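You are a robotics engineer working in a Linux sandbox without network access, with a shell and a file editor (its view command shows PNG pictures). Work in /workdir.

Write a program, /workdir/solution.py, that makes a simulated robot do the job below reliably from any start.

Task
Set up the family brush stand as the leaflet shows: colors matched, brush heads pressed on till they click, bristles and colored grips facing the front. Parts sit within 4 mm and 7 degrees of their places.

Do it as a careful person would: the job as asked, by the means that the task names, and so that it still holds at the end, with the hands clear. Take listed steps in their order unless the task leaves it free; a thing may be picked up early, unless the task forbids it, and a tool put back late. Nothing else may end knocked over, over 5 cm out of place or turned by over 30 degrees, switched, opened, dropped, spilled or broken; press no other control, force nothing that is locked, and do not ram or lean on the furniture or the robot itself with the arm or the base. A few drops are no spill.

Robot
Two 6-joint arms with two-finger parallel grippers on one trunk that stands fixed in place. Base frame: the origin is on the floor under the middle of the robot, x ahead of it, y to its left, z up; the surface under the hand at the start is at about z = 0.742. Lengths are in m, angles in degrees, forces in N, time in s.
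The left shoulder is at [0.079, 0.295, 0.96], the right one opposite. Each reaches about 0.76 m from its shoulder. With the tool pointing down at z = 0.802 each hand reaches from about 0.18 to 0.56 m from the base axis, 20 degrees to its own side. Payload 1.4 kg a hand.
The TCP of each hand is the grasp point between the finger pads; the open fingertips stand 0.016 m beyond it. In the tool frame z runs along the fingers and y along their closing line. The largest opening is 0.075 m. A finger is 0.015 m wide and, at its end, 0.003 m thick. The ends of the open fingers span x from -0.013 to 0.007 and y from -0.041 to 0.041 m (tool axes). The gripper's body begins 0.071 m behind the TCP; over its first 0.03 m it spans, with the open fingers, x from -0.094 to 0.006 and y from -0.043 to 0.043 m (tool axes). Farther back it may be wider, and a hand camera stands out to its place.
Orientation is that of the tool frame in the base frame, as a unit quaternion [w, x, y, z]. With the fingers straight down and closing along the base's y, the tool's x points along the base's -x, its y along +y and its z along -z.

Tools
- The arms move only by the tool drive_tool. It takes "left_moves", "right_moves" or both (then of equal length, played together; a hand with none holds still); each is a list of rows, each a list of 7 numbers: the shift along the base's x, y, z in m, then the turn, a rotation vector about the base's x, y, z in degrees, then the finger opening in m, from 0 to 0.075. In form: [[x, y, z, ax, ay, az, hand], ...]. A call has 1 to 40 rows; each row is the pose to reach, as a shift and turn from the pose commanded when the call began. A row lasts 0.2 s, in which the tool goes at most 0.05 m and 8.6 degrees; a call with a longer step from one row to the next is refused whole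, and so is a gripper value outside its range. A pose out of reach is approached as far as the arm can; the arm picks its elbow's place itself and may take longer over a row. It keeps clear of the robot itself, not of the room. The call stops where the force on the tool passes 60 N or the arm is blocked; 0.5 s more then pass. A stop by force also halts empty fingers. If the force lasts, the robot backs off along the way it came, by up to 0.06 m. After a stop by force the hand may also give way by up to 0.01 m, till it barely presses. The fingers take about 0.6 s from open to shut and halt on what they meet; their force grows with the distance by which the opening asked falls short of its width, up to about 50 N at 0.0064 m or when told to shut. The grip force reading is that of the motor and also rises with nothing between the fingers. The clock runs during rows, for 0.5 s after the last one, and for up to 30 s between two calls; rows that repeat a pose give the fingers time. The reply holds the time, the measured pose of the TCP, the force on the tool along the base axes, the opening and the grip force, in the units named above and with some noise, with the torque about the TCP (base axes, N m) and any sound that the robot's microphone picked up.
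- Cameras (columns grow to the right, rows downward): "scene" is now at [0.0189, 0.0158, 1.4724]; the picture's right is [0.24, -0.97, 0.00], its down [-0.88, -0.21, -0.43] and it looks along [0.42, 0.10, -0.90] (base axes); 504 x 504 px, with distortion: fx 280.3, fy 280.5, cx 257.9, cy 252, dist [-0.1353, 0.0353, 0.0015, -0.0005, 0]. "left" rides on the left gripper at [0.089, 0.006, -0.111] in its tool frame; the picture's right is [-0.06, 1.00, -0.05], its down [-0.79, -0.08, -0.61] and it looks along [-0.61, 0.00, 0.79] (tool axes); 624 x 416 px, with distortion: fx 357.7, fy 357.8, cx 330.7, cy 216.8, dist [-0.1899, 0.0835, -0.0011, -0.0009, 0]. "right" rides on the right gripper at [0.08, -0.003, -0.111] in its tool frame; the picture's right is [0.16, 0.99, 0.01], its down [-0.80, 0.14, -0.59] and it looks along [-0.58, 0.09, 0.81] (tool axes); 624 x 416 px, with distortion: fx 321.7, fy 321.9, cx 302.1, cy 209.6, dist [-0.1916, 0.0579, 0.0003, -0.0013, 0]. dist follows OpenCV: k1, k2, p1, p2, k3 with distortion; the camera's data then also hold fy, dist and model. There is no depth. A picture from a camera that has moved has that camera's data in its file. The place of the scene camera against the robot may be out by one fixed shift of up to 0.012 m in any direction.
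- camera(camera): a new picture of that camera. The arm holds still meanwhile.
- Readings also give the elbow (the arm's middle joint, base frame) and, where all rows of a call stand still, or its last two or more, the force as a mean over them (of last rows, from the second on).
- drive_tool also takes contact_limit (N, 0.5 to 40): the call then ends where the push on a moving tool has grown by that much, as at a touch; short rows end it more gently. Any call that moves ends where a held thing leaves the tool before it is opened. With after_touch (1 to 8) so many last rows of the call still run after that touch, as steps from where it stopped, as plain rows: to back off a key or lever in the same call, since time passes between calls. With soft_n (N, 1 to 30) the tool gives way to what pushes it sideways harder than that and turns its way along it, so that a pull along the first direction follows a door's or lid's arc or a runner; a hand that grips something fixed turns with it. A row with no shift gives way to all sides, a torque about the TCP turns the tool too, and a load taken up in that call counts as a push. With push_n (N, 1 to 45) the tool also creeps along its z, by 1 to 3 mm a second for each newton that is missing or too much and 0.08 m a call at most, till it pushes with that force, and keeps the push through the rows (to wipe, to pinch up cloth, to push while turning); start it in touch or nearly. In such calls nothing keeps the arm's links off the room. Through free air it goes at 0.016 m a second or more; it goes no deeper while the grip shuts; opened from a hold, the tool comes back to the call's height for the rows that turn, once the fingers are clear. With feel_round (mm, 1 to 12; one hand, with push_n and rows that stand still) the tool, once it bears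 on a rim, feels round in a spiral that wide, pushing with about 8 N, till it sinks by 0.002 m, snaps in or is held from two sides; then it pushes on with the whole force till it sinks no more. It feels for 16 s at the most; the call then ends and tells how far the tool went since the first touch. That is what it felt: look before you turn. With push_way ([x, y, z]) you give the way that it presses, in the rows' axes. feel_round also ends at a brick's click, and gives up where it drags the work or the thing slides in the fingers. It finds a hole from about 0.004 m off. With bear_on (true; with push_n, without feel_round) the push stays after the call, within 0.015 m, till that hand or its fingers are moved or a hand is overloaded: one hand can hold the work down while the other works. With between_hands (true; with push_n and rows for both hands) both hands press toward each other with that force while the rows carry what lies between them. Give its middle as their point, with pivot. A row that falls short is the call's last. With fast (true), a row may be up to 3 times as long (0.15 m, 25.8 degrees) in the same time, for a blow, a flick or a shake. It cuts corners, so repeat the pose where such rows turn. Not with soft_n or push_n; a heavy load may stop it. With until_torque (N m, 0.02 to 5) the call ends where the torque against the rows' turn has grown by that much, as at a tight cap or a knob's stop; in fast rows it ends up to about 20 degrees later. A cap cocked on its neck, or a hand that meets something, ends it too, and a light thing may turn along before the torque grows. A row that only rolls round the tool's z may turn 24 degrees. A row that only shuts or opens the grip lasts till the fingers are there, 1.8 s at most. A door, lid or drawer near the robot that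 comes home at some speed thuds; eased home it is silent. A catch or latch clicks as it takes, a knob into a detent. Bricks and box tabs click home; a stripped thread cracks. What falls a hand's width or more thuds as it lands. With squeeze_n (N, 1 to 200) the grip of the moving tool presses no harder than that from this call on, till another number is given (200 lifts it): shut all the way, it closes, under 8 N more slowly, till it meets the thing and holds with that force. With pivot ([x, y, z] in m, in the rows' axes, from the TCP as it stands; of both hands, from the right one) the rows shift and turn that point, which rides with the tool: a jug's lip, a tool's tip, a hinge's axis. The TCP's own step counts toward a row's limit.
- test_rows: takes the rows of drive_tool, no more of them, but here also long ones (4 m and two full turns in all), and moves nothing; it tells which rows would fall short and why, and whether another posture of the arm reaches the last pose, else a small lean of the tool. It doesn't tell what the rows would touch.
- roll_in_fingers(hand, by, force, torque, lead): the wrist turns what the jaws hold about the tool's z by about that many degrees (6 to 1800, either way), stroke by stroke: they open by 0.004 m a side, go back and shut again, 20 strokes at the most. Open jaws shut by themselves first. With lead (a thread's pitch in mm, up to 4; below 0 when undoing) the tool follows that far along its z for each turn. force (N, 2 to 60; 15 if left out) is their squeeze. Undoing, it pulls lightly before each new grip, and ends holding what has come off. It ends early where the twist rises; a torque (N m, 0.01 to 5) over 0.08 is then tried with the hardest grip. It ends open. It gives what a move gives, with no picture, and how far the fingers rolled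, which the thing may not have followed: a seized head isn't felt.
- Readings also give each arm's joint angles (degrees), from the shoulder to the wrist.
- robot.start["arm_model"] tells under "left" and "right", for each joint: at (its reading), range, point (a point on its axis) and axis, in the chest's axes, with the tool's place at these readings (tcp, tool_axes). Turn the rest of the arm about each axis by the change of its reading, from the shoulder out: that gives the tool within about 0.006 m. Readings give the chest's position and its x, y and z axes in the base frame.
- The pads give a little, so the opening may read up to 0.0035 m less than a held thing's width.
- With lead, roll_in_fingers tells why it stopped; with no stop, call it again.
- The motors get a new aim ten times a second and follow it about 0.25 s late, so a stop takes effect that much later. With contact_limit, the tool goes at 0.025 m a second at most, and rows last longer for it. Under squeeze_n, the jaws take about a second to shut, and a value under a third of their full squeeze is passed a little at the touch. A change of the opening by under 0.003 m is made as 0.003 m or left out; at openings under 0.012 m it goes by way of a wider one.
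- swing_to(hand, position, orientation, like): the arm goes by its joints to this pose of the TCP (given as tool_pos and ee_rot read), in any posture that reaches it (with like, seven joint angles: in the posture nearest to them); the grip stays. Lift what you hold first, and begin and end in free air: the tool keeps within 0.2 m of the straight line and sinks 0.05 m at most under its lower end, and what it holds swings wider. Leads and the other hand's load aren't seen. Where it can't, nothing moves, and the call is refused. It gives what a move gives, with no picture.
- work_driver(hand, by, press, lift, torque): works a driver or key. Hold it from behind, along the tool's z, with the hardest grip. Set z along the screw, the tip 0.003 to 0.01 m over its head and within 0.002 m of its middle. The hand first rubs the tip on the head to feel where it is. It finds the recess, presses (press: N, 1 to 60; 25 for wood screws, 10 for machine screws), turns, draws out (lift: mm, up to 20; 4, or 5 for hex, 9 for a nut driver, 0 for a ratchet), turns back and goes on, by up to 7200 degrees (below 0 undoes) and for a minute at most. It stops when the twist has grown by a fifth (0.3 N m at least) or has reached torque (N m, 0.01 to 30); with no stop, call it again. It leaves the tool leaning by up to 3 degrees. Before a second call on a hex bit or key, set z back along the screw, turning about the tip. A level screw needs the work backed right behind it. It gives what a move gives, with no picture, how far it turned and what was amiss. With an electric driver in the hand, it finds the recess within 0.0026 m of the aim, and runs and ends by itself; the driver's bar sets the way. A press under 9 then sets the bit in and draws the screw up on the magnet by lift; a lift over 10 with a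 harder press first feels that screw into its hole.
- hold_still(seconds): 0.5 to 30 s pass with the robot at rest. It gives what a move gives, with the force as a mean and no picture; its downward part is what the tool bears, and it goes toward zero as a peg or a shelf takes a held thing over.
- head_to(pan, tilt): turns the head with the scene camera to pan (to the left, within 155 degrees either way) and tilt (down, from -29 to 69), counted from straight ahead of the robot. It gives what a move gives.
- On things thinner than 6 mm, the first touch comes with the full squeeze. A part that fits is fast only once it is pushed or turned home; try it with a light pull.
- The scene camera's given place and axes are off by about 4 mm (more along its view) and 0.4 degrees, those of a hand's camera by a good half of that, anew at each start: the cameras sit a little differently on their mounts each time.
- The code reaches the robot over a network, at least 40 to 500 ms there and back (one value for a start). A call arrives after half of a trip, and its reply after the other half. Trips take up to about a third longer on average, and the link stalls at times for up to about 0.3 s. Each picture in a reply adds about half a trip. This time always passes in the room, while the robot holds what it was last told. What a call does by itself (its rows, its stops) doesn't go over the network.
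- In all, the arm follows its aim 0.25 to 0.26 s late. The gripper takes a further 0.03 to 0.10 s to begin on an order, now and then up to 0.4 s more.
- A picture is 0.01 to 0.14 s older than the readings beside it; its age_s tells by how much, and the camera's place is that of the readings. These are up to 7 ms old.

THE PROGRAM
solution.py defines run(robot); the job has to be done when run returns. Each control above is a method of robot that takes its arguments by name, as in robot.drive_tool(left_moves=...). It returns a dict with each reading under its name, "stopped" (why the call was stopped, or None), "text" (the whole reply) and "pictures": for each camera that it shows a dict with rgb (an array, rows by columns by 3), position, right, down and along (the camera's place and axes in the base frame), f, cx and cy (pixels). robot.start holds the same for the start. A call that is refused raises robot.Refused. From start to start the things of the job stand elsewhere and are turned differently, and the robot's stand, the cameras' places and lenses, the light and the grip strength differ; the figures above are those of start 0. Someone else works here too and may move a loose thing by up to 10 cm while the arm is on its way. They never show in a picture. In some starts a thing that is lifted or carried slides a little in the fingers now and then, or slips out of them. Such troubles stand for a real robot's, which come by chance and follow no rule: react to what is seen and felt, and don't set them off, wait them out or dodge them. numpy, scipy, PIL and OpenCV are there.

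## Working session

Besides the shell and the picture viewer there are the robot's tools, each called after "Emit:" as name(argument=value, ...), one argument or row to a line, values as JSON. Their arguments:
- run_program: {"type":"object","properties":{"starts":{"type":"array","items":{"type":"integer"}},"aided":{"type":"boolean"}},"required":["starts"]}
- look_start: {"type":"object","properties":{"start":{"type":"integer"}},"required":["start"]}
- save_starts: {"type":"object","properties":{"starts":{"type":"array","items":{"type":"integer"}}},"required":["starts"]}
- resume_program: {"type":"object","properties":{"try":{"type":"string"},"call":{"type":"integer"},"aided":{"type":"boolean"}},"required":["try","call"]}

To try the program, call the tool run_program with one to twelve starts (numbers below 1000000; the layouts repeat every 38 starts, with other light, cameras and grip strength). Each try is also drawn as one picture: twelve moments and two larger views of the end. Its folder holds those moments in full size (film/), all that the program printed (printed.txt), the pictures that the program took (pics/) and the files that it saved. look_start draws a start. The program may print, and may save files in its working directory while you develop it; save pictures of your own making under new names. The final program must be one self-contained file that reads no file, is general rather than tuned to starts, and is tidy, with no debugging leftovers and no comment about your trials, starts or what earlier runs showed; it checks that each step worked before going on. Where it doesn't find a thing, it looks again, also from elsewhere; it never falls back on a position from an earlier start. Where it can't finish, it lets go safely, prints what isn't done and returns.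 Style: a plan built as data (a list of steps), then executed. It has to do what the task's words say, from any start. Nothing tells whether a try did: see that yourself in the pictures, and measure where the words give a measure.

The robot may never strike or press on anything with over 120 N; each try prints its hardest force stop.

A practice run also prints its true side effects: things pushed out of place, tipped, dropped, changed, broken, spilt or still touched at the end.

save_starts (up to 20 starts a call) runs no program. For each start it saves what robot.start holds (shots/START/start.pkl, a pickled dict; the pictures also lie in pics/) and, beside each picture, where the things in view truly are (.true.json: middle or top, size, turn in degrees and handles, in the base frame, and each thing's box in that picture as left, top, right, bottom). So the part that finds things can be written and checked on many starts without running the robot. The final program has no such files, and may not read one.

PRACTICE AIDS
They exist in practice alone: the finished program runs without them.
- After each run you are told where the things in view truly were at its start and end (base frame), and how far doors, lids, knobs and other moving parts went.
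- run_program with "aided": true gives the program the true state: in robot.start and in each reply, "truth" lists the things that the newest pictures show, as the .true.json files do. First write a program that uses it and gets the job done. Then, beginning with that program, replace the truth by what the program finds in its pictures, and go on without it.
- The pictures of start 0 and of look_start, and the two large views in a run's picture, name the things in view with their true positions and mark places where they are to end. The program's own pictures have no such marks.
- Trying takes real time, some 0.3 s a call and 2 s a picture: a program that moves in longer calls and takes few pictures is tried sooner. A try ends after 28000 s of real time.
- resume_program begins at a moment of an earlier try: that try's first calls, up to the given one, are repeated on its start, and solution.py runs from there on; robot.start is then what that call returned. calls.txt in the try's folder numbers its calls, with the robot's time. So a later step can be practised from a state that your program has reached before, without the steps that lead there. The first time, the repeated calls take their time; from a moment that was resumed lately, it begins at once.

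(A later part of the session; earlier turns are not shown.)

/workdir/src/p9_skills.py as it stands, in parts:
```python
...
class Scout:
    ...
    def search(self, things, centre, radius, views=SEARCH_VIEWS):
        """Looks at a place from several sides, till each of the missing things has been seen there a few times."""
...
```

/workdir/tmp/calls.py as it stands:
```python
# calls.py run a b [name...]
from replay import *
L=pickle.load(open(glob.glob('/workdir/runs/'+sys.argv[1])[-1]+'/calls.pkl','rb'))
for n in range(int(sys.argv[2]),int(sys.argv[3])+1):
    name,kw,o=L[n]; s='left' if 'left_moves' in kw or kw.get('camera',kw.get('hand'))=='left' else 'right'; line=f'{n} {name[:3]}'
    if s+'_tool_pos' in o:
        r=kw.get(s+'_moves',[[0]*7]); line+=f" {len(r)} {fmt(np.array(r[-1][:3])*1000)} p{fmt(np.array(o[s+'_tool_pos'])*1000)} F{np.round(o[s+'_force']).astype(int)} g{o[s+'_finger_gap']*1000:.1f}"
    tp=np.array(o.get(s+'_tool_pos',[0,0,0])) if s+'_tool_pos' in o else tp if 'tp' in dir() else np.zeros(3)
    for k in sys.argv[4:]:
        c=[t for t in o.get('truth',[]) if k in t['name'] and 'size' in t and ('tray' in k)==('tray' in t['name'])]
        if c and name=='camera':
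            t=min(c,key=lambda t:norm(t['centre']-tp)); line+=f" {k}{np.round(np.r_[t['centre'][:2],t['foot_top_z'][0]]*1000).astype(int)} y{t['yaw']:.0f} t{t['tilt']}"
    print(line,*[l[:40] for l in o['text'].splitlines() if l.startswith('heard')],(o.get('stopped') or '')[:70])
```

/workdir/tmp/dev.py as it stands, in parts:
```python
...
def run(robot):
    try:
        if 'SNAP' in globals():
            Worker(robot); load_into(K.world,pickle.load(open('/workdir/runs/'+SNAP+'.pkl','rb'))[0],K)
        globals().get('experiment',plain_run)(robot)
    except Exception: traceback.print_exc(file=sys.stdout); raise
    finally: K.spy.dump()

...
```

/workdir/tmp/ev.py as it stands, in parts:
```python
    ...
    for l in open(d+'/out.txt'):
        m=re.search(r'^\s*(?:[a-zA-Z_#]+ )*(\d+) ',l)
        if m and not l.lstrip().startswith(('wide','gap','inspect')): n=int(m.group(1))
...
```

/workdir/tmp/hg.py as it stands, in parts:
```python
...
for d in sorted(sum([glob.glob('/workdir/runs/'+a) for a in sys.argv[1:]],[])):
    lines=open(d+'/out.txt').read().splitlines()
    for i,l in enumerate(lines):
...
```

Emit:
run_program(
  starts=[26,37,4,1,6,13],
  aided=true,
)

```text
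start 26: the program ran to its end; ended at 1872 s after 1106 calls; force stops 0; side effects: none; picture: runs/031_start26/film.png
truly, at the start (base frame, m): family brush stand middle [0.471, 0.021, 0.762], turned -30.0 degrees; pink toothbrush handle middle [0.494, 0.364, 0.829], turned 5.0 degrees; pink ring middle [0.42, -0.278, 0.749], turned -135.0 degrees; blue toothbrush handle middle [0.482, 0.306, 0.829], turned 62.0 degrees; blue ring middle [0.396, -0.213, 0.749], turned -99.0 degrees; green toothbrush handle middle [0.47, 0.247, 0.829], turned 10.0 degrees; green ring middle [0.347, -0.371, 0.745], turned 153.0 degrees; floss box middle [0.418, 0.329, 0.768], turned -37.0 degrees; gray drip saucer middle [0.342, -0.265, 0.752], turned -44.0 degrees; yellow rinsing cup middle [0.352, 0.287, 0.785], turned -79.0 degrees; brush head middle [0.48, -0.2, 0.786], turned -89.0 degrees; brush head middle [0.481, -0.26, 0.786], turned -89.0 degrees; brush head middle [0.481, -0.32, 0.786], turned -89.0 degrees; brush head tray middle [0.417, -0.261, 0.753], turned -89.0 degrees; handle tray middle [0.418, 0.319, 0.749], turned -102.0 degrees
truly, at the end (base frame, m):

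start 37: the program ran to its end; ended at 1628 s after 853 calls; force stops 0; side effects: none; picture: runs/031_start37/film.png
truly, at the start (base frame, m): family brush stand middle [0.557, -0.058, 0.759], turned -97.0 degrees; pink toothbrush handle middle [0.592, 0.316, 0.826], turned 87.0 degrees; pink ring middle [0.455, -0.278, 0.746], turned -94.0 degrees; blue toothbrush handle middle [0.607, 0.258, 0.826], turned 50.0 degrees; blue ring middle [0.45, -0.336, 0.746], turned -65.0 degrees; green toothbrush handle middle [0.621, 0.199, 0.826], turned -28.0 degrees; green ring middle [0.544, -0.436, 0.746], turned 79.0 degrees; floss box middle [0.495, 0.268, 0.765], turned 149.0 degrees; gray drip saucer middle [0.396, -0.33, 0.749], turned -115.0 degrees; yellow rinsing cup middle [0.526, 0.192, 0.782], turned 137.0 degrees; brush head middle [0.515, -0.29, 0.782], turned -66.0 degrees; brush head middle [0.515, -0.35, 0.782], turned -57.0 degrees; brush head middle [0.515, -0.41, 0.782], turned -90.0 degrees; brush head tray middle [0.452, -0.35, 0.75], turned -90.0 degrees; handle tray middle [0.544, 0.242, 0.746], turned -76.0 degrees
truly, at the end (base frame, m): family brush stand middle [0.556, -0.058, 0.759], turned -97.0 degrees; pink toothbrush handle middle [0.57, 0.054, 0.846], turned -97.0 degrees; pink ring middle [0.57, 0.054, 0.904], turned -123.0 degrees; blue toothbrush handle middle [0.563, 0.002, 0.846], turned -97.0 degrees; blue ring middle [0.563, 0.002, 0.904], turned -38.0 degrees; green toothbrush handle middle [0.557, -0.05, 0.846], turned -99.0 degrees; green ring middle [0.557, -0.05, 0.904], turned 139.0 degrees; floss box middle [0.551, -0.098, 0.785], turned 83.0 degrees; gray drip saucer middle [0.543, -0.16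, 0.769], turned -55.0 degrees; yellow rinsing cup middle [0.544, -0.162, 0.806], turned 108.0 degrees; brush head middle [0.568, 0.054, 0.944], turned -96.0 degrees; brush head middle [0.562, 0.001, 0.944], turned -71.0 degrees; brush head middle [0.556, -0.05, 0.945], turned -96.0 degrees; brush head tray middle [0.454, -0.319, 0.75], turned -81.0 degrees; handle tray middle [0.534, 0.244, 0.746], turned -75.0 degrees

start 4: the program ran to its end; ended at 1920 s after 1005 calls; force stops 0; side effects: none; picture: runs/031_start4/film.png
truly, at the start (base frame, m): family brush stand middle [0.559, 0.076, 0.758], turned 160.0 degrees; pink toothbrush handle middle [0.513, 0.289, 0.825], turned 33.0 degrees; pink ring middle [0.423, -0.296, 0.745], turned 20.0 degrees; blue toothbrush handle middle [0.529, 0.408, 0.825], turned 11.0 degrees; blue ring middle [0.511, -0.171, 0.745], turned 54.0 degrees; green toothbrush handle middle [0.521, 0.348, 0.825], turned -19.0 degrees; green ring middle [0.469, -0.29, 0.745], turned 88.0 degrees; floss box middle [0.549, 0.481, 0.76], turned -72.0 degrees; gray drip saucer middle [0.444, -0.237, 0.749], turned -136.0 degrees; yellow rinsing cup middle [0.399, 0.324, 0.781], turned 9.0 degrees; brush head middle [0.534, -0.149, 0.778], turned -65.0 degrees; brush head middle [0.558, -0.236, 0.778], turned -87.0 degrees; brush head middle [0.576, -0.277, 0.782], turned -81.0 degrees; handle tray middle [0.457, 0.356, 0.745], turned -97.0 degrees; brush head tray middle [0.504, -0.228, 0.749], turned -81.0 degrees
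truly, at the end (base frame, m): family brush stand middle [0.558, 0.076, 0.758], turned 159.0 degrees; pink toothbrush handle middle [0.664, 0.037, 0.845], turned 159.0 degrees; pink ring middle [0.664, 0.037, 0.903], turned 81.0 degrees; blue toothbrush handle middle [0.614, 0.055, 0.845], turned 160.0 degrees; blue ring middle [0.614, 0.055, 0.903], turned 33.0 degrees; green toothbrush handle middle [0.566, 0.074, 0.845], turned 158.0 degrees; green ring middle [0.565, 0.074, 0.903], turned 111.0 degrees; floss box middle [0.521, 0.09, 0.784], turned 160.0 degrees; gray drip saucer middle [0.461, 0.112, 0.769], turned -107.0 degrees; yellow rinsing cup middle [0.46, 0.113, 0.805], turned -23.0 degrees; brush head middle [0.664, 0.038, 0.944], turned 158.0 degrees; brush head middle [0.614, 0.056, 0.944], turned 159.0 degrees; brush head middle [0.566, 0.075, 0.944], turned 159.0 degrees; handle tray middle [0.455, 0.356, 0.745], turned -98.0 degrees; brush head tray middle [0.502, -0.228, 0.749], turned -81.0 degrees

start 1: the program ran to its end; ended at 1798 s after 815 calls; force stops 0; side effects: none; picture: runs/031_start1/film.png
truly, at the start (base frame, m): family brush stand middle [0.565, 0.154, 0.755], turned -89.0 degrees; pink toothbrush handle middle [0.506, 0.475, 0.822], turned -59.0 degrees; pink ring middle [0.481, -0.152, 0.742], turned -152.0 degrees; blue toothbrush handle middle [0.515, 0.416, 0.822], turned -123.0 degrees; blue ring middle [0.489, -0.09, 0.742], turned -52.0 degrees; green toothbrush handle middle [0.525, 0.357, 0.822], turned -24.0 degrees; green ring middle [0.493, -0.248, 0.742], turned -63.0 degrees; floss box middle [0.421, 0.442, 0.761], turned -123.0 degrees; gray drip saucer middle [0.428, -0.16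, 0.746], turned 7.0 degrees; yellow rinsing cup middle [0.408, 0.385, 0.778], turned 22.0 degrees; brush head middle [0.545, -0.121, 0.779], turned -97.0 degrees; brush head middle [0.538, -0.181, 0.779], turned -64.0 degrees; brush head middle [0.524, -0.228, 0.775], turned -109.0 degrees; handle tray middle [0.451, 0.406, 0.742], turned -81.0 degrees; brush head tray middle [0.475, -0.173, 0.746], turned -97.0 degrees
truly, at the end (base frame, m): family brush stand middle [0.562, 0.154, 0.755], turned -87.0 degrees; pink toothbrush handle middle [0.557, 0.267, 0.842], turned -86.0 degrees; blue toothbrush handle middle [0.559, 0.214, 0.842], turned -86.0 degrees; green toothbrush handle middle [0.562, 0.163, 0.842], turned -86.0 degrees; green ring middle [0.562, 0.163, 0.9], turned -72.0 degrees; floss box middle [0.564, 0.115, 0.781], turned -87.0 degrees; gray drip saucer middle [0.566, 0.051, 0.766], turned 29.0 degrees; yellow rinsing cup middle [0.564, 0.051, 0.802], turned -23.0 degrees; brush head middle [0.56, 0.163, 0.941], turned -84.0 degrees; brush head middle [0.558, 0.214, 0.941], turned -86.0 degrees; brush head middle [0.555, 0.267, 0.941], turned -86.0 degrees; handle tray middle [0.446, 0.404, 0.742], turned -81.0 degrees; brush head tray middle [0.482, -0.172, 0.746], turned -97.0 degrees

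start 6: the program ran to its end; ended at 1187 s after 554 calls; force stops 0; side effects: none; picture: runs/031_start6/film.png
truly, at the start (base frame, m): family brush stand middle [0.438, 0.124, 0.761], turned -63.0 degrees; pink toothbrush handle middle [0.406, 0.415, 0.828], turned -91.0 degrees; pink ring middle [0.364, -0.11, 0.748], turned -67.0 degrees; blue toothbrush handle middle [0.398, 0.475, 0.828], turned 107.0 degrees; blue ring middle [0.381, -0.191, 0.748], turned 71.0 degrees; green toothbrush handle middle [0.415, 0.356, 0.828], turned 30.0 degrees; green ring middle [0.338, -0.248, 0.748], turned 91.0 degrees; floss box middle [0.257, 0.423, 0.767], turned 91.0 degrees; gray drip saucer middle [0.324, -0.148, 0.752], turned -31.0 degrees; yellow rinsing cup middle [0.293, 0.352, 0.784], turned -4.0 degrees; brush head middle [0.431, -0.107, 0.781], turned -75.0 degrees; brush head middle [0.423, -0.189, 0.785], turned -97.0 degrees; brush head middle [0.423, -0.233, 0.781], turned -98.0 degrees; brush head tray middle [0.36, -0.181, 0.752], turned -97.0 degrees; handle tray middle [0.342, 0.406, 0.748], turned -82.0 degrees
truly, at the end (base frame, m): family brush stand middle [0.439, 0.124, 0.761], turned -63.0 degrees; pink toothbrush handle middle [0.388, 0.223, 0.848], turned -63.0 degrees; pink ring middle [0.389, 0.223, 0.906], turned 9.0 degrees; blue toothbrush handle middle [0.411, 0.178, 0.848], turned -63.0 degrees; blue ring middle [0.411, 0.177, 0.906], turned 85.0 degrees; green toothbrush handle middle [0.435, 0.131, 0.848], turned -61.0 degrees; green ring middle [0.435, 0.131, 0.906], turned 136.0 degrees; floss box middle [0.456, 0.088, 0.787], turned -64.0 degrees; gray drip saucer middle [0.485, 0.031, 0.772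], turned 11.0 degrees; yellow rinsing cup middle [0.483, 0.031, 0.808], turned -43.0 degrees; brush head middle [0.433, 0.131, 0.947], turned -63.0 degrees; brush head middle [0.41, 0.177, 0.947], turned -63.0 degrees; brush head middle [0.387, 0.223, 0.947], turned -63.0 degrees; handle tray middle [0.341, 0.405, 0.748], turned -82.0 degrees; brush head tray middle [0.357, -0.182, 0.752], turned -98.0 degrees; blue pajama top middle [0.548, 0.652, 0.77], its own corners (two of the hem, then the upper outer ends) [[0.572, 0.662, 0.752], [0.549, 0.67, 0.742], [0.482, 0.736, 0.741], [0.58, 0.553, 0.756]], the middle of its top edge [0.498, 0.63, 0.742], 22% lying open

start 13: the program ran to its end; ended at 1519 s after 829 calls; force stops 0; side effects: none; picture: runs/031_start13/film.png
truly, at the start (base frame, m): family brush stand middle [0.557, 0.024, 0.754], turned -135.0 degrees; pink toothbrush handle middle [0.551, 0.32, 0.821], turned -30.0 degrees; pink ring middle [0.485, -0.33, 0.741], turned 23.0 degrees; blue toothbrush handle middle [0.539, 0.378, 0.821], turned -150.0 degrees; blue ring middle [0.461, -0.223, 0.741], turned -54.0 degrees; green toothbrush handle middle [0.564, 0.261, 0.821], turned -74.0 degrees; green ring middle [0.447, -0.324, 0.741], turned 110.0 degrees; floss box middle [0.462, 0.345, 0.76], turned 15.0 degrees; gray drip saucer middle [0.55, -0.403, 0.741], turned -93.0 degrees; yellow rinsing cup middle [0.451, 0.274, 0.778], turned -27.0 degrees; brush head middle [0.556, -0.179, 0.774], turned -86.0 degrees; brush head middle [0.54, -0.258, 0.778], turned -86.0 degrees; brush head middle [0.544, -0.318, 0.778], turned -86.0 degrees; handle tray middle [0.488, 0.306, 0.741], turned -78.0 degrees; brush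 head tray middle [0.476, -0.263, 0.745], turned -86.0 degrees
truly, at the end (base frame, m): family brush stand middle [0.554, 0.022, 0.754], turned -135.0 degrees; pink toothbrush handle middle [0.632, 0.101, 0.841], turned -136.0 degrees; blue toothbrush handle middle [0.597, 0.064, 0.841], turned -135.0 degrees; blue ring middle [0.596, 0.064, 0.899], turned -29.0 degrees; green toothbrush handle middle [0.559, 0.027, 0.841], turned -136.0 degrees; green ring middle [0.559, 0.027, 0.9], turned 139.0 degrees; floss box middle [0.526, -0.006, 0.78], turned 45.0 degrees; gray drip saucer middle [0.48, -0.052, 0.765], turned -16.0 degrees; yellow rinsing cup middle [0.479, -0.05, 0.802], turned -62.0 degrees; brush head middle [0.631, 0.103, 0.94], turned -135.0 degrees; brush head middle [0.596, 0.065, 0.94], turned -135.0 degrees; brush head middle [0.559, 0.028, 0.94], turned -136.0 degrees; handle tray middle [0.483, 0.307, 0.741], turned -78.0 degrees; brush head tray middle [0.474, -0.262, 0.745], turned -86.0 degrees
```

```bash
cd /workdir; N=60 python3 tmp/ev.py '031_*' | sed 's/stopped in row . (\(left\|right\) hand): //g; s/; the commanded pose[a-z ]*//g; s/heard: //g; s/BLOCKED/BL/g; s/MOVED/MV/g; s/## //g'
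```

```text
== 031_start1
D:f120 | D:s151 | D:c204 | D:gh236 | D:bh335 | MV handle 346-348 [-5. -2.  0.] | MV brush 380-382 [-3.  0.  2.] | D:ph388 | MV head 395-403 [4. 1. 2.] | D:gr486 | MV head 492-500 [ 5.  0. -2.] | BL 515 blue ring 7.5 for 0 | D:br528 | MV head 534-542 [4. 0. 0.] | BL 552 pink ring 7.4 for 0 | D:pr560 | D:ph564 | D:bh568 | D:gh572 | MV head 589-591 [-3.  0.  0.] | 607 snap | D:h612 | MV head 629-631 [-3.  0.  0.] | 649 snap | D:h654 | 737 snap | D:h742 | D:ph760 | D:bh778 | D:gh796 | D:h798 | D:h800 | D:h802 | D:pr804 | D:br806 | D:gr808 | D:f810 | D:s812 | D:c814
== 031_start13
D:f83 | D:s126 | D:c152 | MV brush 215-226 [-3. -2.  0.] | D:ph235 | D:bh268 | MV handle 280-282 [-5.  1.  0.] | D:gh301 | BL 338 pink ring 2.5 for -0.5 | BL 374 pink ring 6.6 for 0 | D:pr387 | BL 422 blue ring 6.9 for 0 | BL 443 blue ring 5.5 for 0 | BL 473 blue ring 6.1 for 0 | D:br479 | D:gr514 | D:ph519 | D:bh523 | D:gh550 | 625 snap | D:h630 | 704 snap | D:h709 | 750 snap | D:h755 | D:ph774 | D:bh792 | D:gh810 | D:h812 | D:h814 | D:h816 | D:pr818 | D:br820 | D:gr822 | D:f824 | D:s826 | D:c828
== 031_start26
D:f99 | D:s126 | D:c155 | D:gh188 | D:bh252 | D:ph293 | TROUBLE 305 the fingers do not get to the green ring draw_out, reach, reach | TROUBLE 321 the fingers do not get to the green ring grasp, grasp, reach, reach | D:gr419 | D:br474 | MV head 478-480 [7. 1. 0.] | TROUBLE 487 the fingers missed the pink ring grasp, grasp | MV head 480-491 [ 7. 12.  0.] | TROUBLE 495 the pink ring is not where it was grasp, grasp, reach, reach, confirm | MV head 501-503 [10.  2.  0.] | TROUBLE 510 the fingers missed the pink ring grasp, grasp | MV head 503-514 [6. 1. 0.] | D:pr556 | D:ph560 | 668 thud | D:bh749 | D:gh753 | 799 snap | D:h804 | 845 snap | D:h850 | TROUBLE 880 the pink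 handle is not where it was insert, insert | BL 896 head 4.2 for -0.5 | TROUBLE 928 the pink handle is not where it was insert, insert | TROUBLE 968 the pink handle is not where it was insert, insert | TROUBLE 1013 the pink handle is not where it was insert, insert | TROUBLE 1053 the pink handle is not where it was insert, insert | TROUBLE 1092 the pink handle is not where it was insert, insert | Stopped because the pink handle is not where it was. Not done: heads pressed on, bristles to the front; everyt
== 031_start37
D:f85 | D:s125 | D:c159 | MV handle 172-174 [-3.  0.  1.] | D:ph218 | D:bh322 | MV handle 333-335 [-7.  2.  0.] | D:gh387 | D:pr427 | D:br464 | MV head 470-480 [4. 1. 1.] | MV head 480-482 [-11.  26.   5.] | TROUBLE 484 the green ring is not where it was grasp, grasp, reach, reach, confirm | MV head 484-486 [8. 3. 4.] | TROUBLE 502 the fingers do not get to the green ring draw_out, reach, reach | MV head 524-527 [-1. -3. -1.] | BL 540 green ring 6.8 for 0 | D:gr554 | D:ph558 | D:bh562 | D:gh566 | MV head 580-582 [2. 3. 0.] | 627 snap | D:h632 | stopped 711 stopped in row 17 (right hand): the arm was blocked| stopped 714 stopped in row 17 (right hand): the arm was blocked| D:h720 | 765 snap | D:h770 | D:ph791 | D:bh811 | D:gh833 | D:h835 | D:h837 | D:h839 | D:pr841 | D:br843 | D:gr845 | D:f848 | D:s850 | D:c852
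== 031_start4
D:f65 | D:s101 | D:c130 | D:ph248 | D:bh352 | D:gh424 | D:pr504 | D:br529 | BL 567 green ring 6.2 for 0 | D:gr580 | D:ph585 | D:bh589 | D:gh593 | TROUBLE 676 the place is out of reach insert, insert, travel, go | 744 snap | D:h749 | BL 781 head 2.1 for -0.5 | 840 snap | D:h845 | 920 snap | D:h925 | D:ph946 | D:bh966 | D:gh986 | D:h988 | D:h990 | D:h992 | D:pr994 | D:br996 | D:gr998 | D:f1000 | D:s1002 | D:c1004
== 031_start6
D:f65 | D:s99 | D:c137 | D:gh163 | TROUBLE 167 the blue handle has turned grasp, grasp, reach, reach, confirm | D:bh205 | D:ph237 | D:gr267 | D:br304 | D:pr338 | D:ph342 | D:bh346 | D:gh350 | 399 snap | D:h404 | MV head 416-421 [-3. -1. -1.] | 447 snap | D:h452 | 497 snap | D:h502 | D:ph510 | D:bh520 | D:gh534 | D:h536 | D:h538 | D:h540 | D:pr542 | D:br544 | D:gr546 | D:f549 | D:s551 | D:c553
```

```bash
cd /workdir; cat > tmp/seg.sh <<'E'
#!/bin/bash
# seg.sh run from to : lines of out.txt between two call numbers
python3 - "$@" <<'P'
import sys,re,glob
n=0; a,b=int(sys.argv[2]),int(sys.argv[3]); W=int(sys.argv[4]) if len(sys.argv)>4 else 190
for l in open(glob.glob('/workdir/runs/'+sys.argv[1])[-1]+'/out.txt'):
    m=re.search(r'^\s*(?:[a-zA-Z_#]+ )*(\d+) ',l)
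    if m and not l.lstrip().startswith(('wide','gap','inspect')): n=int(m.group(1))
    if a<=n<=b and not l.lstrip().startswith('inspect'): print(re.sub(r'(?<![\d])0\.(\d\d)',r'.\1',l.strip().replace('handle','H').replace('.0 ',' ').replace('.0]',']'))[:W])
P
E
chmod +x tmp/seg.sh; tmp/seg.sh 031_start37 633 720;  tmp/seg.sh 031_start37 792 811
```

```text
634 r head!(66,.35,.84,12) head(137,.85,1.49,13) [-4.1 -2.7 1.1 3]
636 r head(120,.82,1.45,6) [-3.9 -2.4 1.3 1.7]
grasp 636 head right pitch 15 z 21 q [-1.4 52.6 76.5 50.3 75.4 -84.8] doubt 0.9
638 r head(113,.88,1.54,3) [-4 -2.7 1.3 1.7]
640 r head(126,.78,1.19,2) [-4.1 -2.8 1.2 1.7]
642 r head(126,.75,.76,3) [-4 -2.7 1 1.7]
650 r head(78,.79,.52,6) [-4.2 -3.2 0.3 1.7]
gap 13.6 in hand [0.1 -0.5 -0.4 0.7 -1.7 -0.4]
652 r head(81,.83,.57,0) [-2.6 -4 0.7 1.6]
stand_on 652 head [440 -365 743]
654 r head(81,.89,.71,0) [-5.8 -1.3 2 1.7]
656 r head(81,.90,.64,0) [-5.8 -1.6 2.4 1.7]
659 r head(81,.90,.58,0) [-5.5 -1.1 2.6 1.5]
661 r head(81,.88,.57,0) [-5.5 -1.3 2.3 1.6]
665 r head(111,.95,1.46,1) [-4.9 -2.4 3.8 -3.4]
667 r head(138,.89,1.56,2) [-4.2 -2.4 2.8 -0.7]
669 r head(136,.92,1.64,3) [-3.8 -2.4 2.2 -0.8]
grasp 669 head right pitch 45 z 21 q [-12 27.8 141.3 -33.9 83.3 -4.5] doubt 0.9
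671 r head(146,.61,1.05,24) [-4.5 -3 2.4 -16.8]
wide head 1.27,1->1.56 [0.5 0.2 -1.3 0.2 -5 0.1]
673 r head(161,.73,.76,6) [-4.3 -3 2.1 -16.8]
675 r head(178,.75,.65,2) [-4.2 -3.1 1.9 -16.7]
678 r head(88,.88,.80,4) [-4 -2.3 1.4 -24.7]
gap 13 in hand [-1.5 1 0.3 0.8 -0.9 -0.2]
680 r head(91,.87,.71,1) [-4.7 -2.3 1.6 -24.8]
insert 680 head ending 0,0
682 r blueH(65,.78,1.31,1) head(89,.89,.78,0) [0.7 -1.6 1.2 -25.1] [1.5 -1.3 1.2 0.5] est[-1.2 3.3 37.3 0.4 -0.2 -0.1] true[-0.6 3.4 37 24] tilt 0,0
684 r blueH(87,.77,1.05,0) head(88,.91,.76,0) [0.7 -2.1 1.5 -25.8] [1.6 -1.4 1.1 0.5] est[-1.4 1.6 26.6 -0 -0.1 0.1] true[-0.6 2.5 26 25] tilt 1,0
691 r blueH(88,.76,1.08,1) head(88,.90,.77,0) [0.7 -2 1.2 -25.6] [1.6 -1.4 1.1 0.5] est[-0.2 0.5 26.4 -0.5 -0.4 0.3] true[0.4 1.5 26 25] tilt 1,0
699 r blueH(89,.80,1.10,0) head(89,.89,.77,0) [0.7 -1.7 1 -25.6] [1.6 -1.5 1.1 0.5] est[-0.2 -0.2 26.2 -0.6 -0.5 0.4] true[0.4 0.5 26 25] tilt 1,0
701 r blueH(92,.83,1.09,2) head(89,.89,.78,0) [0.8 -1.1 0.9 -25.5] [1.5 -1.6 1.1 0.5] est[-1.2 -0.6 15 -0.8 -0.2 0.4] true[-0.6 -0.5 15 25] tilt 1,1
704 r blueH(102,.89,1.06,2) head(83,.86,.79,0) [1 -1.8 1.1 -25.7] [1.3 -1.6 1.1 0.5] est[-0.8 -0.3 0.2 -0.6 -0.1 0.3] true[-0.6 0.5 0 25] tilt 1,1
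wide head 1.50,0->1.76 [0 0.3 -0.8 -0.7 -0.1 -0]
706 r blueH(101,.87,1.10,1) head(83,.87,.90,2) [0.5 -2.7 2 -25.7] [1.3 -1.5 1.1 0.6] est[0.1 0.3 0.1 0.1 -0.8 0.2] true[0.4 1.5 -1 25] tilt 1,0
wide blue ring 1.35,6->1.67 [-0.3 0.2 1.3 0.3 0.3 0]
708 r blueH(89,.85,1.11,5) head(69,.81,.65,1) [0.6 -3 1.9 -25.7] [0.4 -2.5 1.6 0.6] est[1.1 1 0 0.2 -0.7 0.2] true[0.4 1.5 0 25] tilt 1,1
710 r blueH(94,.86,1.10,5) head(73,.82,.69,3) [-0.4 -3 2 -25.7] [0.5 -2.4 1.6 0.6] est[0.9 1 0.1 0.3 -0.7 0.2] true[1.4 1.5 0 25] tilt 1,1
## stopped 711 stopped in row 17 (right hand): the arm was blocked; the commanded pose is now the measured one
713 r blueH(104,.89,1.10,3) head(87,.80,.84,1) [0.3 -2.5 2.4 -25.9] [1.3 -1.3 1.1 0.6] est[-1.4 -0.9 0.5 0 -0.3 0] true[-0.6 0.5 -1 25] tilt 1,0
## stopped 714 stopped in row 17 (right hand): the arm was blocked; the commanded pose is now the measured one
716 r blueH(104,.88,1.09,4) head(88,.83,.82,1) [0.7 -2.2 1.8 -26.9] [2.2 -0.3 1.1 0.6] est[-2 -1.7 0.5 -0.2 -0.1 -0] true[-0.6 0.5 0 26] tilt 1,1
720 r blueH(80,.88,1.15,1) head(138,.70,.92,1) [-0.5 -2.6 1.8 -26.9] [1.4 -1.8 1.1 0.2] est[-1.4 -1.4 0.4 0.1 -0.1 -0] true[0.4 -0.5 0 26] tilt 0,0
DONE 720 1324s head est[-0.1 -0.1 0 0 -0 -0] true[0.4 -0.5 0 26] tilt 0,0
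793 l blueH(278,.50,1.33,1) saucer!(96,.39,1.38,2) [0.6 -2 0.9 -0.3]
795 l blueH(274,.62,1.19,1) saucer!(96,.39,1.36,2) [0.7 -2.1 0.9 -0.3]
797 l head(101,.54,.83,4) [0 -1.5 1.2 -27.1]
799 l head(112,.59,.79,1) [0 -1.5 1.2 -28]
801 l head(99,.65,.76,1) [-0.1 -1.6 1.2 -27.9]
803 l head(96,.64,.88,2) [0.1 -1.5 1.2 -27.9]
wide cup 1.80,1->2.16 [-4.7 -3.4 5.3 0.8 -0.9 0.1]
805 l head(113,.73,.92,0) [0.1 -1.6 1.2 -27.9]
808 r head(30,.80,1.07,0) [0.1 -1.6 1.2 -27.9]
811 l head(75,.57,.74,2) [-0 -1.6 1.2 -28]
DONE 811 1511s blue H est[-0.5 -0.2 0 -0 -0.1 -0.1] true[-0.3 0.4 0 0] tilt 0,0
```

```bash
cd /workdir/tmp; python3 calls.py 031_start37 667 680 'brush head' | grep cam | cut -c1-60; python3 zoom.py 5 250 031_start37:669:head:0,0,50:35 031_start37:671:head:0,0,50:35 031_start37:675:head:0,0,55:28 031_start37:682:head:0,0,55:28 031_start37:797:head:0,0,55:28
```

```text
667 cam brush head[ 445 -362  742] y-144 t0 
669 cam brush head[ 445 -362  742] y-144 t0 
671 cam brush head[ 445 -361  742] y-128 t0 
673 cam brush head[ 445 -361  742] y-128 t0 
675 cam brush head[ 445 -361  742] y-128 t0 
678 cam brush head[ 444 -363  742] y-120 t1 
680 cam brush head[ 445 -363  773] y-120 t1 
```

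View /workdir/tmp/a.png

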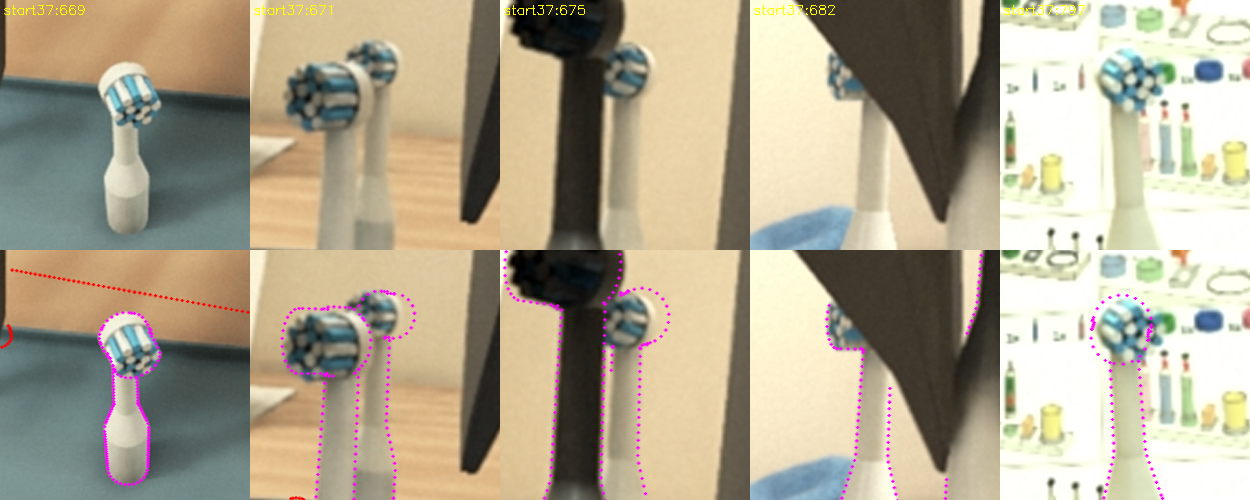

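```bash
cd /workdir; tmp/seg.sh 031_start26 293 340 130; tmp/seg.sh 031_start26 474 514 130; tmp/seg.sh 031_start26 560 672 130 | head -50
```

```text
293 r pinkH(334,.85,1.45,2) [3.3 -2.5 4.9 -0.1]
DONE 293 500s pink H est[-0.4 0.3 0 -0 -0 0.8] true[-0 2 0 0] tilt 0,0
hook 293 green ring right 40
wide green H 1.91,1->2.21 [0.2 0.1 -2.2 -1.5 9 -1.4]
295 r greenring(91,.91,1.26,15) [-0.5 -2.4 4.9 0]
297 r greenring(100,.95,1.24,3) [-0.6 -2.4 4.9 0]
wide floss 1.62,4->2.30 [0 -0.6 2.8 1.1 -7.2 1]
wide green ring .42,1->2.08 [-3.7 0.5 8.2 -0 -0.2 -0]
299 r greenring(80,.89,1.19,9) [-0.9 -2.3 4.9 0]
TROUBLE 305 the fingers do not get to the green ring ['work_on', 'advance', 'draw_out', 'reach', 'reach']
wide green ring .47,0->2.36 [-4.2 1 11.3 -0.2 0.7 -0.2]
309 r greenring(90,.92,1.44,17) [-2.1 -2.5 5 0]
grasp 309 green ring right pitch 25 z 16 q [-9.2 24.2 130.8 16 113.7 79.6] doubt 10.9
311 r greenring(67,.91,1.47,10) [-0.7 -2.1 4.9 0]
313 r greenring(74,.85,1.43,6) [-0.6 -2 4.9 0]
315 r greenring(73,.90,1.43,14) [-0.7 -1.8 4.9 0]
TROUBLE 321 the fingers do not get to the green ring ['work_on', 'advance', 'grasp', 'grasp', 'reach', 'reach']
325 r greenring(64,.92,1.42,13) [-1.2 -1.8 4.8 0]
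grasp 325 green ring right pitch 5 z 16 q [-20.6 27 125.4 20.5 93.7 66.5] doubt 10.1
327 r greenring(73,.92,1.60,8) [-1.3 -1.7 4.9 0]
329 r greenring(82,.83,1.45,14) [-1.5 -1.5 4.9 0]
331 r greenring(88,.82,1.33,8) [-1.6 -1.4 4.9 0]
335 r greenring(51,.78,1.21,5) [-0.8 -0.7 4.9 0]
gap 17.8 in hand [2 0 -0.2 0.1 1.9 -0.3]
337 r greenring(67,.87,1.39,1) [-0.8 -0.8 5.8 0]
stand_on 337 green ring [335 -95 745.8]
339 r greenring(67,.90,1.27,1) [0.1 -3.5 5.9 0]
474 r blueH(278,.76,1.12,1) bluering(84,.92,1.65,20) [3.1 -2.3 4.8 0] [3 -2.4 5.1 0.1] est[0.2 0.5 -0.4 0.9 -0.8 2.5] true[0 0 0 -
DONE 474 787s blue ring est[-0.1 0.1 -0 0 0.1 -27.6] true[0 0 0 -34] tilt 0,0
grasp 474 pink ring right pitch 25 z 16 q [3.5 23.4 133.6 -6.8 91.3 4.3] doubt 6.0
476 r pinkring(82,.91,1.68,1) [-0.8 -4 4.9 0]
478 r pinkring(94,.94,1.63,1) [-0.8 -4.1 4.9 0]
wide pink ring .98,3->2.58 [-0.8 1.7 3.3 0 -0.4 0.2]
480 r pinkring(98,.97,1.62,1) [-7.3 -3.4 4.9 0]
TROUBLE 487 the fingers missed the pink ring ['work_on', 'advance', 'grasp', 'grasp']
wide head .19,0->1.75 [11.1 3.2 3.8 -0.6 3.7 -1.3]
wide head .19,6->1.89 [8.2 2.8 2.9 -0 -0.1 -0.1]
491 r pinkring!(83,.12,-.02,0) [-32.3 -13.3 4.9 0]
wide pink ring .48,37->2.56 [14.9 11.9 15.3 -0.9 -0.7 1.2]
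wide head .48,2->2.00 [6.6 -1.8 -1.8 0.6 -1.8 0.4]
493 r pinkring(75,.91,1.65,21) [-15.7 -8.1 4.9 0]
grasp 493 pink ring right pitch 25 z 16 q [2.4 28.3 125.1 -1.9 78.1 -25.6] doubt 8.1
wide pink ring .64,18->2.56 [-5.5 4.2 11.5 -0.1 -0.2 0.1]
wide head .33,5->1.71 [-5.1 2.2 8.2 -0.4 1.6 -0.8]
495 r pinkring(84,.90,1.66,17) [-3.9 -5.4 5 0]
TROUBLE 495 the pink ring is not where it was ['work_on', 'advance', 'grasp', 'grasp', 'reach', 'reach', 'confirm']
497 r pinkring(79,.95,1.66,11) [-3.2 -4.2 4.9 0]
grasp 497 pink ring right pitch 40 z 16 q [2 24.5 141.5 -30.7 81.9 -9.4] doubt 8.9
499 r pinkring(82,.94,1.47,1) [-2.9 -4.4 5 0]
wide floss 1.95,3->2.47 [0.2 -0.7 1.9 0.3 -3.9 0.8]
wide head 1.34,3->1.86 [-0.6 0.6 4.3 0 -0.1 0.1]
501 r pinkring(94,.93,1.50,4) [-2.9 -4.3 4.9 0]
wide pink ring .83,4->2.28 [-0.9 1 7.7 -0.1 -0.1 0]
wide head 1.25,9->1.54 [-0.8 0.9 7.6 0.5 -3 0.6]
wide head 1.12,13->1.78 [-0.1 1 6.7 -0 0 -0]
503 r pinkring(99,.87,1.41,6) [-4.9 -4.9 4.9 0]
TROUBLE 510 the fingers missed the pink ring ['work_on', 'advance', 'grasp', 'grasp']
wide head 1.34,18->1.61 [-1.3 0.1 4.5 -0.3 1.3 -0.1]
wide head 1.38,4->1.80 [-1.8 0.5 8.1 -1.5 8.2 -0.7]
514 r pinkring!(82,.15,.27,2) [-24.1 -7.8 5 0]
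wide pink ring .08,5->2.42 [-9 8.9 15.4 -1.1 0.3 -0.8]
wide head .42,1->1.57 [-6.1 5.4 9.2 -0.8 4.5 -2.4]
560 r pinkH(313,.92,1.46,2) [2.8 -2.8 5 0]
DONE 560 920s pink H est[-0.4 1 0.2 0 -0 1.2] true[1 2 0 0] tilt 0,0
562 r blueH(301,.78,1.34,0) [3.3 -2.8 4.9 -2.2]
564 r blueH(317,.79,1.31,1) [3.4 -2.8 4.9 -2.1]
twist 564 blue H 2.8
grasp 564 blue H left pitch 20 z 103 q [33.3 35 84.7 45.2 91.1 1.7] doubt 0.5
567 l blueH(124,.72,.88,1) [3 -3.1 5 -2.1]
569 l blueH(126,.74,.97,0) [2.9 -2.9 5 -2.1]
571 l blueH(90,.80,1.06,0) [2.9 -2.9 5 -2.2]
574 l bluering!(135,.72,.53,10) blueH(76,.72,1.06,2) [2.8 -3.8 4.7 -2.1]
gap 27.4 in hand [-1.1 -0 -0.5 1 -0.5 -0.1]
576 l blueH(37,.70,.50,3) [3 -3.1 5.1 -2.6]
580 l blueH(37,.70,.68,2) [2.8 -2.9 5.2 -2.4]
582 l blueH(36,.47,.66,1) [3.5 -2.9 5.1 -2.5]
586 l blueH(105,.78,.80,1) [2.7 -2.9 5.7 -2.4]
589 r blueH(319,.81,1.36,3) [3 -3 5 -0.1]
twist 589 blue H -2.2
grasp 589 blue H left pitch 20 z 103 q [33.5 35 84.6 45.4 92.7 6.6] doubt 0.7
592 l blueH(110,.82,.95,1) [2.9 -3.1 5 -0.5]
594 l blueH(109,.78,1.11,0) [2.9 -3 5 -0.7]
596 l blueH(65,.68,.60,0) [2.9 -3 5 -0.7]
599 l bluering!(78,.81,.51,0) blueH(27,.52,.58,2) [2.2 -2.4 5.6 -0.8]
gap 27.1 in hand [0.4 -0 -0.2 -0 0.6 -0.1]
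wide blue H .59,3->.93 [1.1 2.5 5.9 -4.7 1.7 -0.9]
601 l blueH(30,.47,.46,12) [0.7 -1.4 3.8 1.1]
610 l bluering!(103,.39,.33,11) greenring!(55,.35,.55,0) blueH(35,.57,.57,9) [-0.3 -1.7 3.8 -0.2]
619 l bluering!(98,.38,.36,4) greenring!(55,.42,.54,0) blueH!(28,.21,.45,1) [-0.1 -1.9 3.9 0.5]
wide blue H .58,5->1.02 [-2.4 -27 22.6 -6.6 0.5 0.3]
629 l bluering!(99,.40,.31,5) blueH(19,.42,.60,15) [-6.5 3.6 -31.1 -0.7]
633 l blueH(41,.85,1.02,27) [-17.4 8.8 -31.7 -0.9]
grasp 633 blue H left pitch 65 z 100 q [34.9 30.1 150.2 -67.1 94.7 2.7] doubt 1.5
635 l blueH(38,.66,1.43,1) [-17.2 8.4 -32.7 -0.8]
637 l  [-17.2 8.4 -32.7 -0.8]
639 l  [-17.2 8.4 -32.7 -0.8]
647 l  [-16.9 8.8 -32.7 -0.7]
gap 24.2 in hand [0.4 -0.1 -0.2 0.2 0.1 0.6]
wide blue H 1.59,2->1.81 [-0.6 -2.5 -1 -0.4 0 -0.4]
649 l blueH(50,.68,1.13,2) [-19.9 11.4 -9.3 -0.7]
stand_on 649 blue H [485 145 745.9]
651 l greenH!(269,.36,.55,0) bluering!(40,.15,.13,2) blueH!(266,.11,.23,2) [45.5 93 4 9.7]
653 l greenH!(266,.42,.57,1) bluering!(40,.15,.15,2) blueH!(264,.13,.19,1) [47.4 92.6 -20 9.5]
662 l greenH!(267,.39,.60,1) bluering!(40,.25,.15,3) blueH!(265,.17,.24,3) [50.7 91.6 -19.4 9.5]
664 l greenH!(288,.39,.55,1) bluering!(40,.15,.14,2) blueH!(262,.16,.23,3) [51.7 90.6 -17.3 9.8]
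666 l greenH!(271,.37,.58,0) bluering!(40,.15,.14,2) blueH!(265,.12,.23,4) [48.7 91.2 -26.4 9.7]
## 668 heard: thud
670 l blueH!(301,.26,.53,28) greenH!(237,.36,.56,0) bluering!(34,.32,.34,6) -
672 l pinkH!(136,.11,.10,1) blueH!(263,.25,.32,16) bluering!(109,.17,.11,7) head!(60,.27,.44,9) -
```

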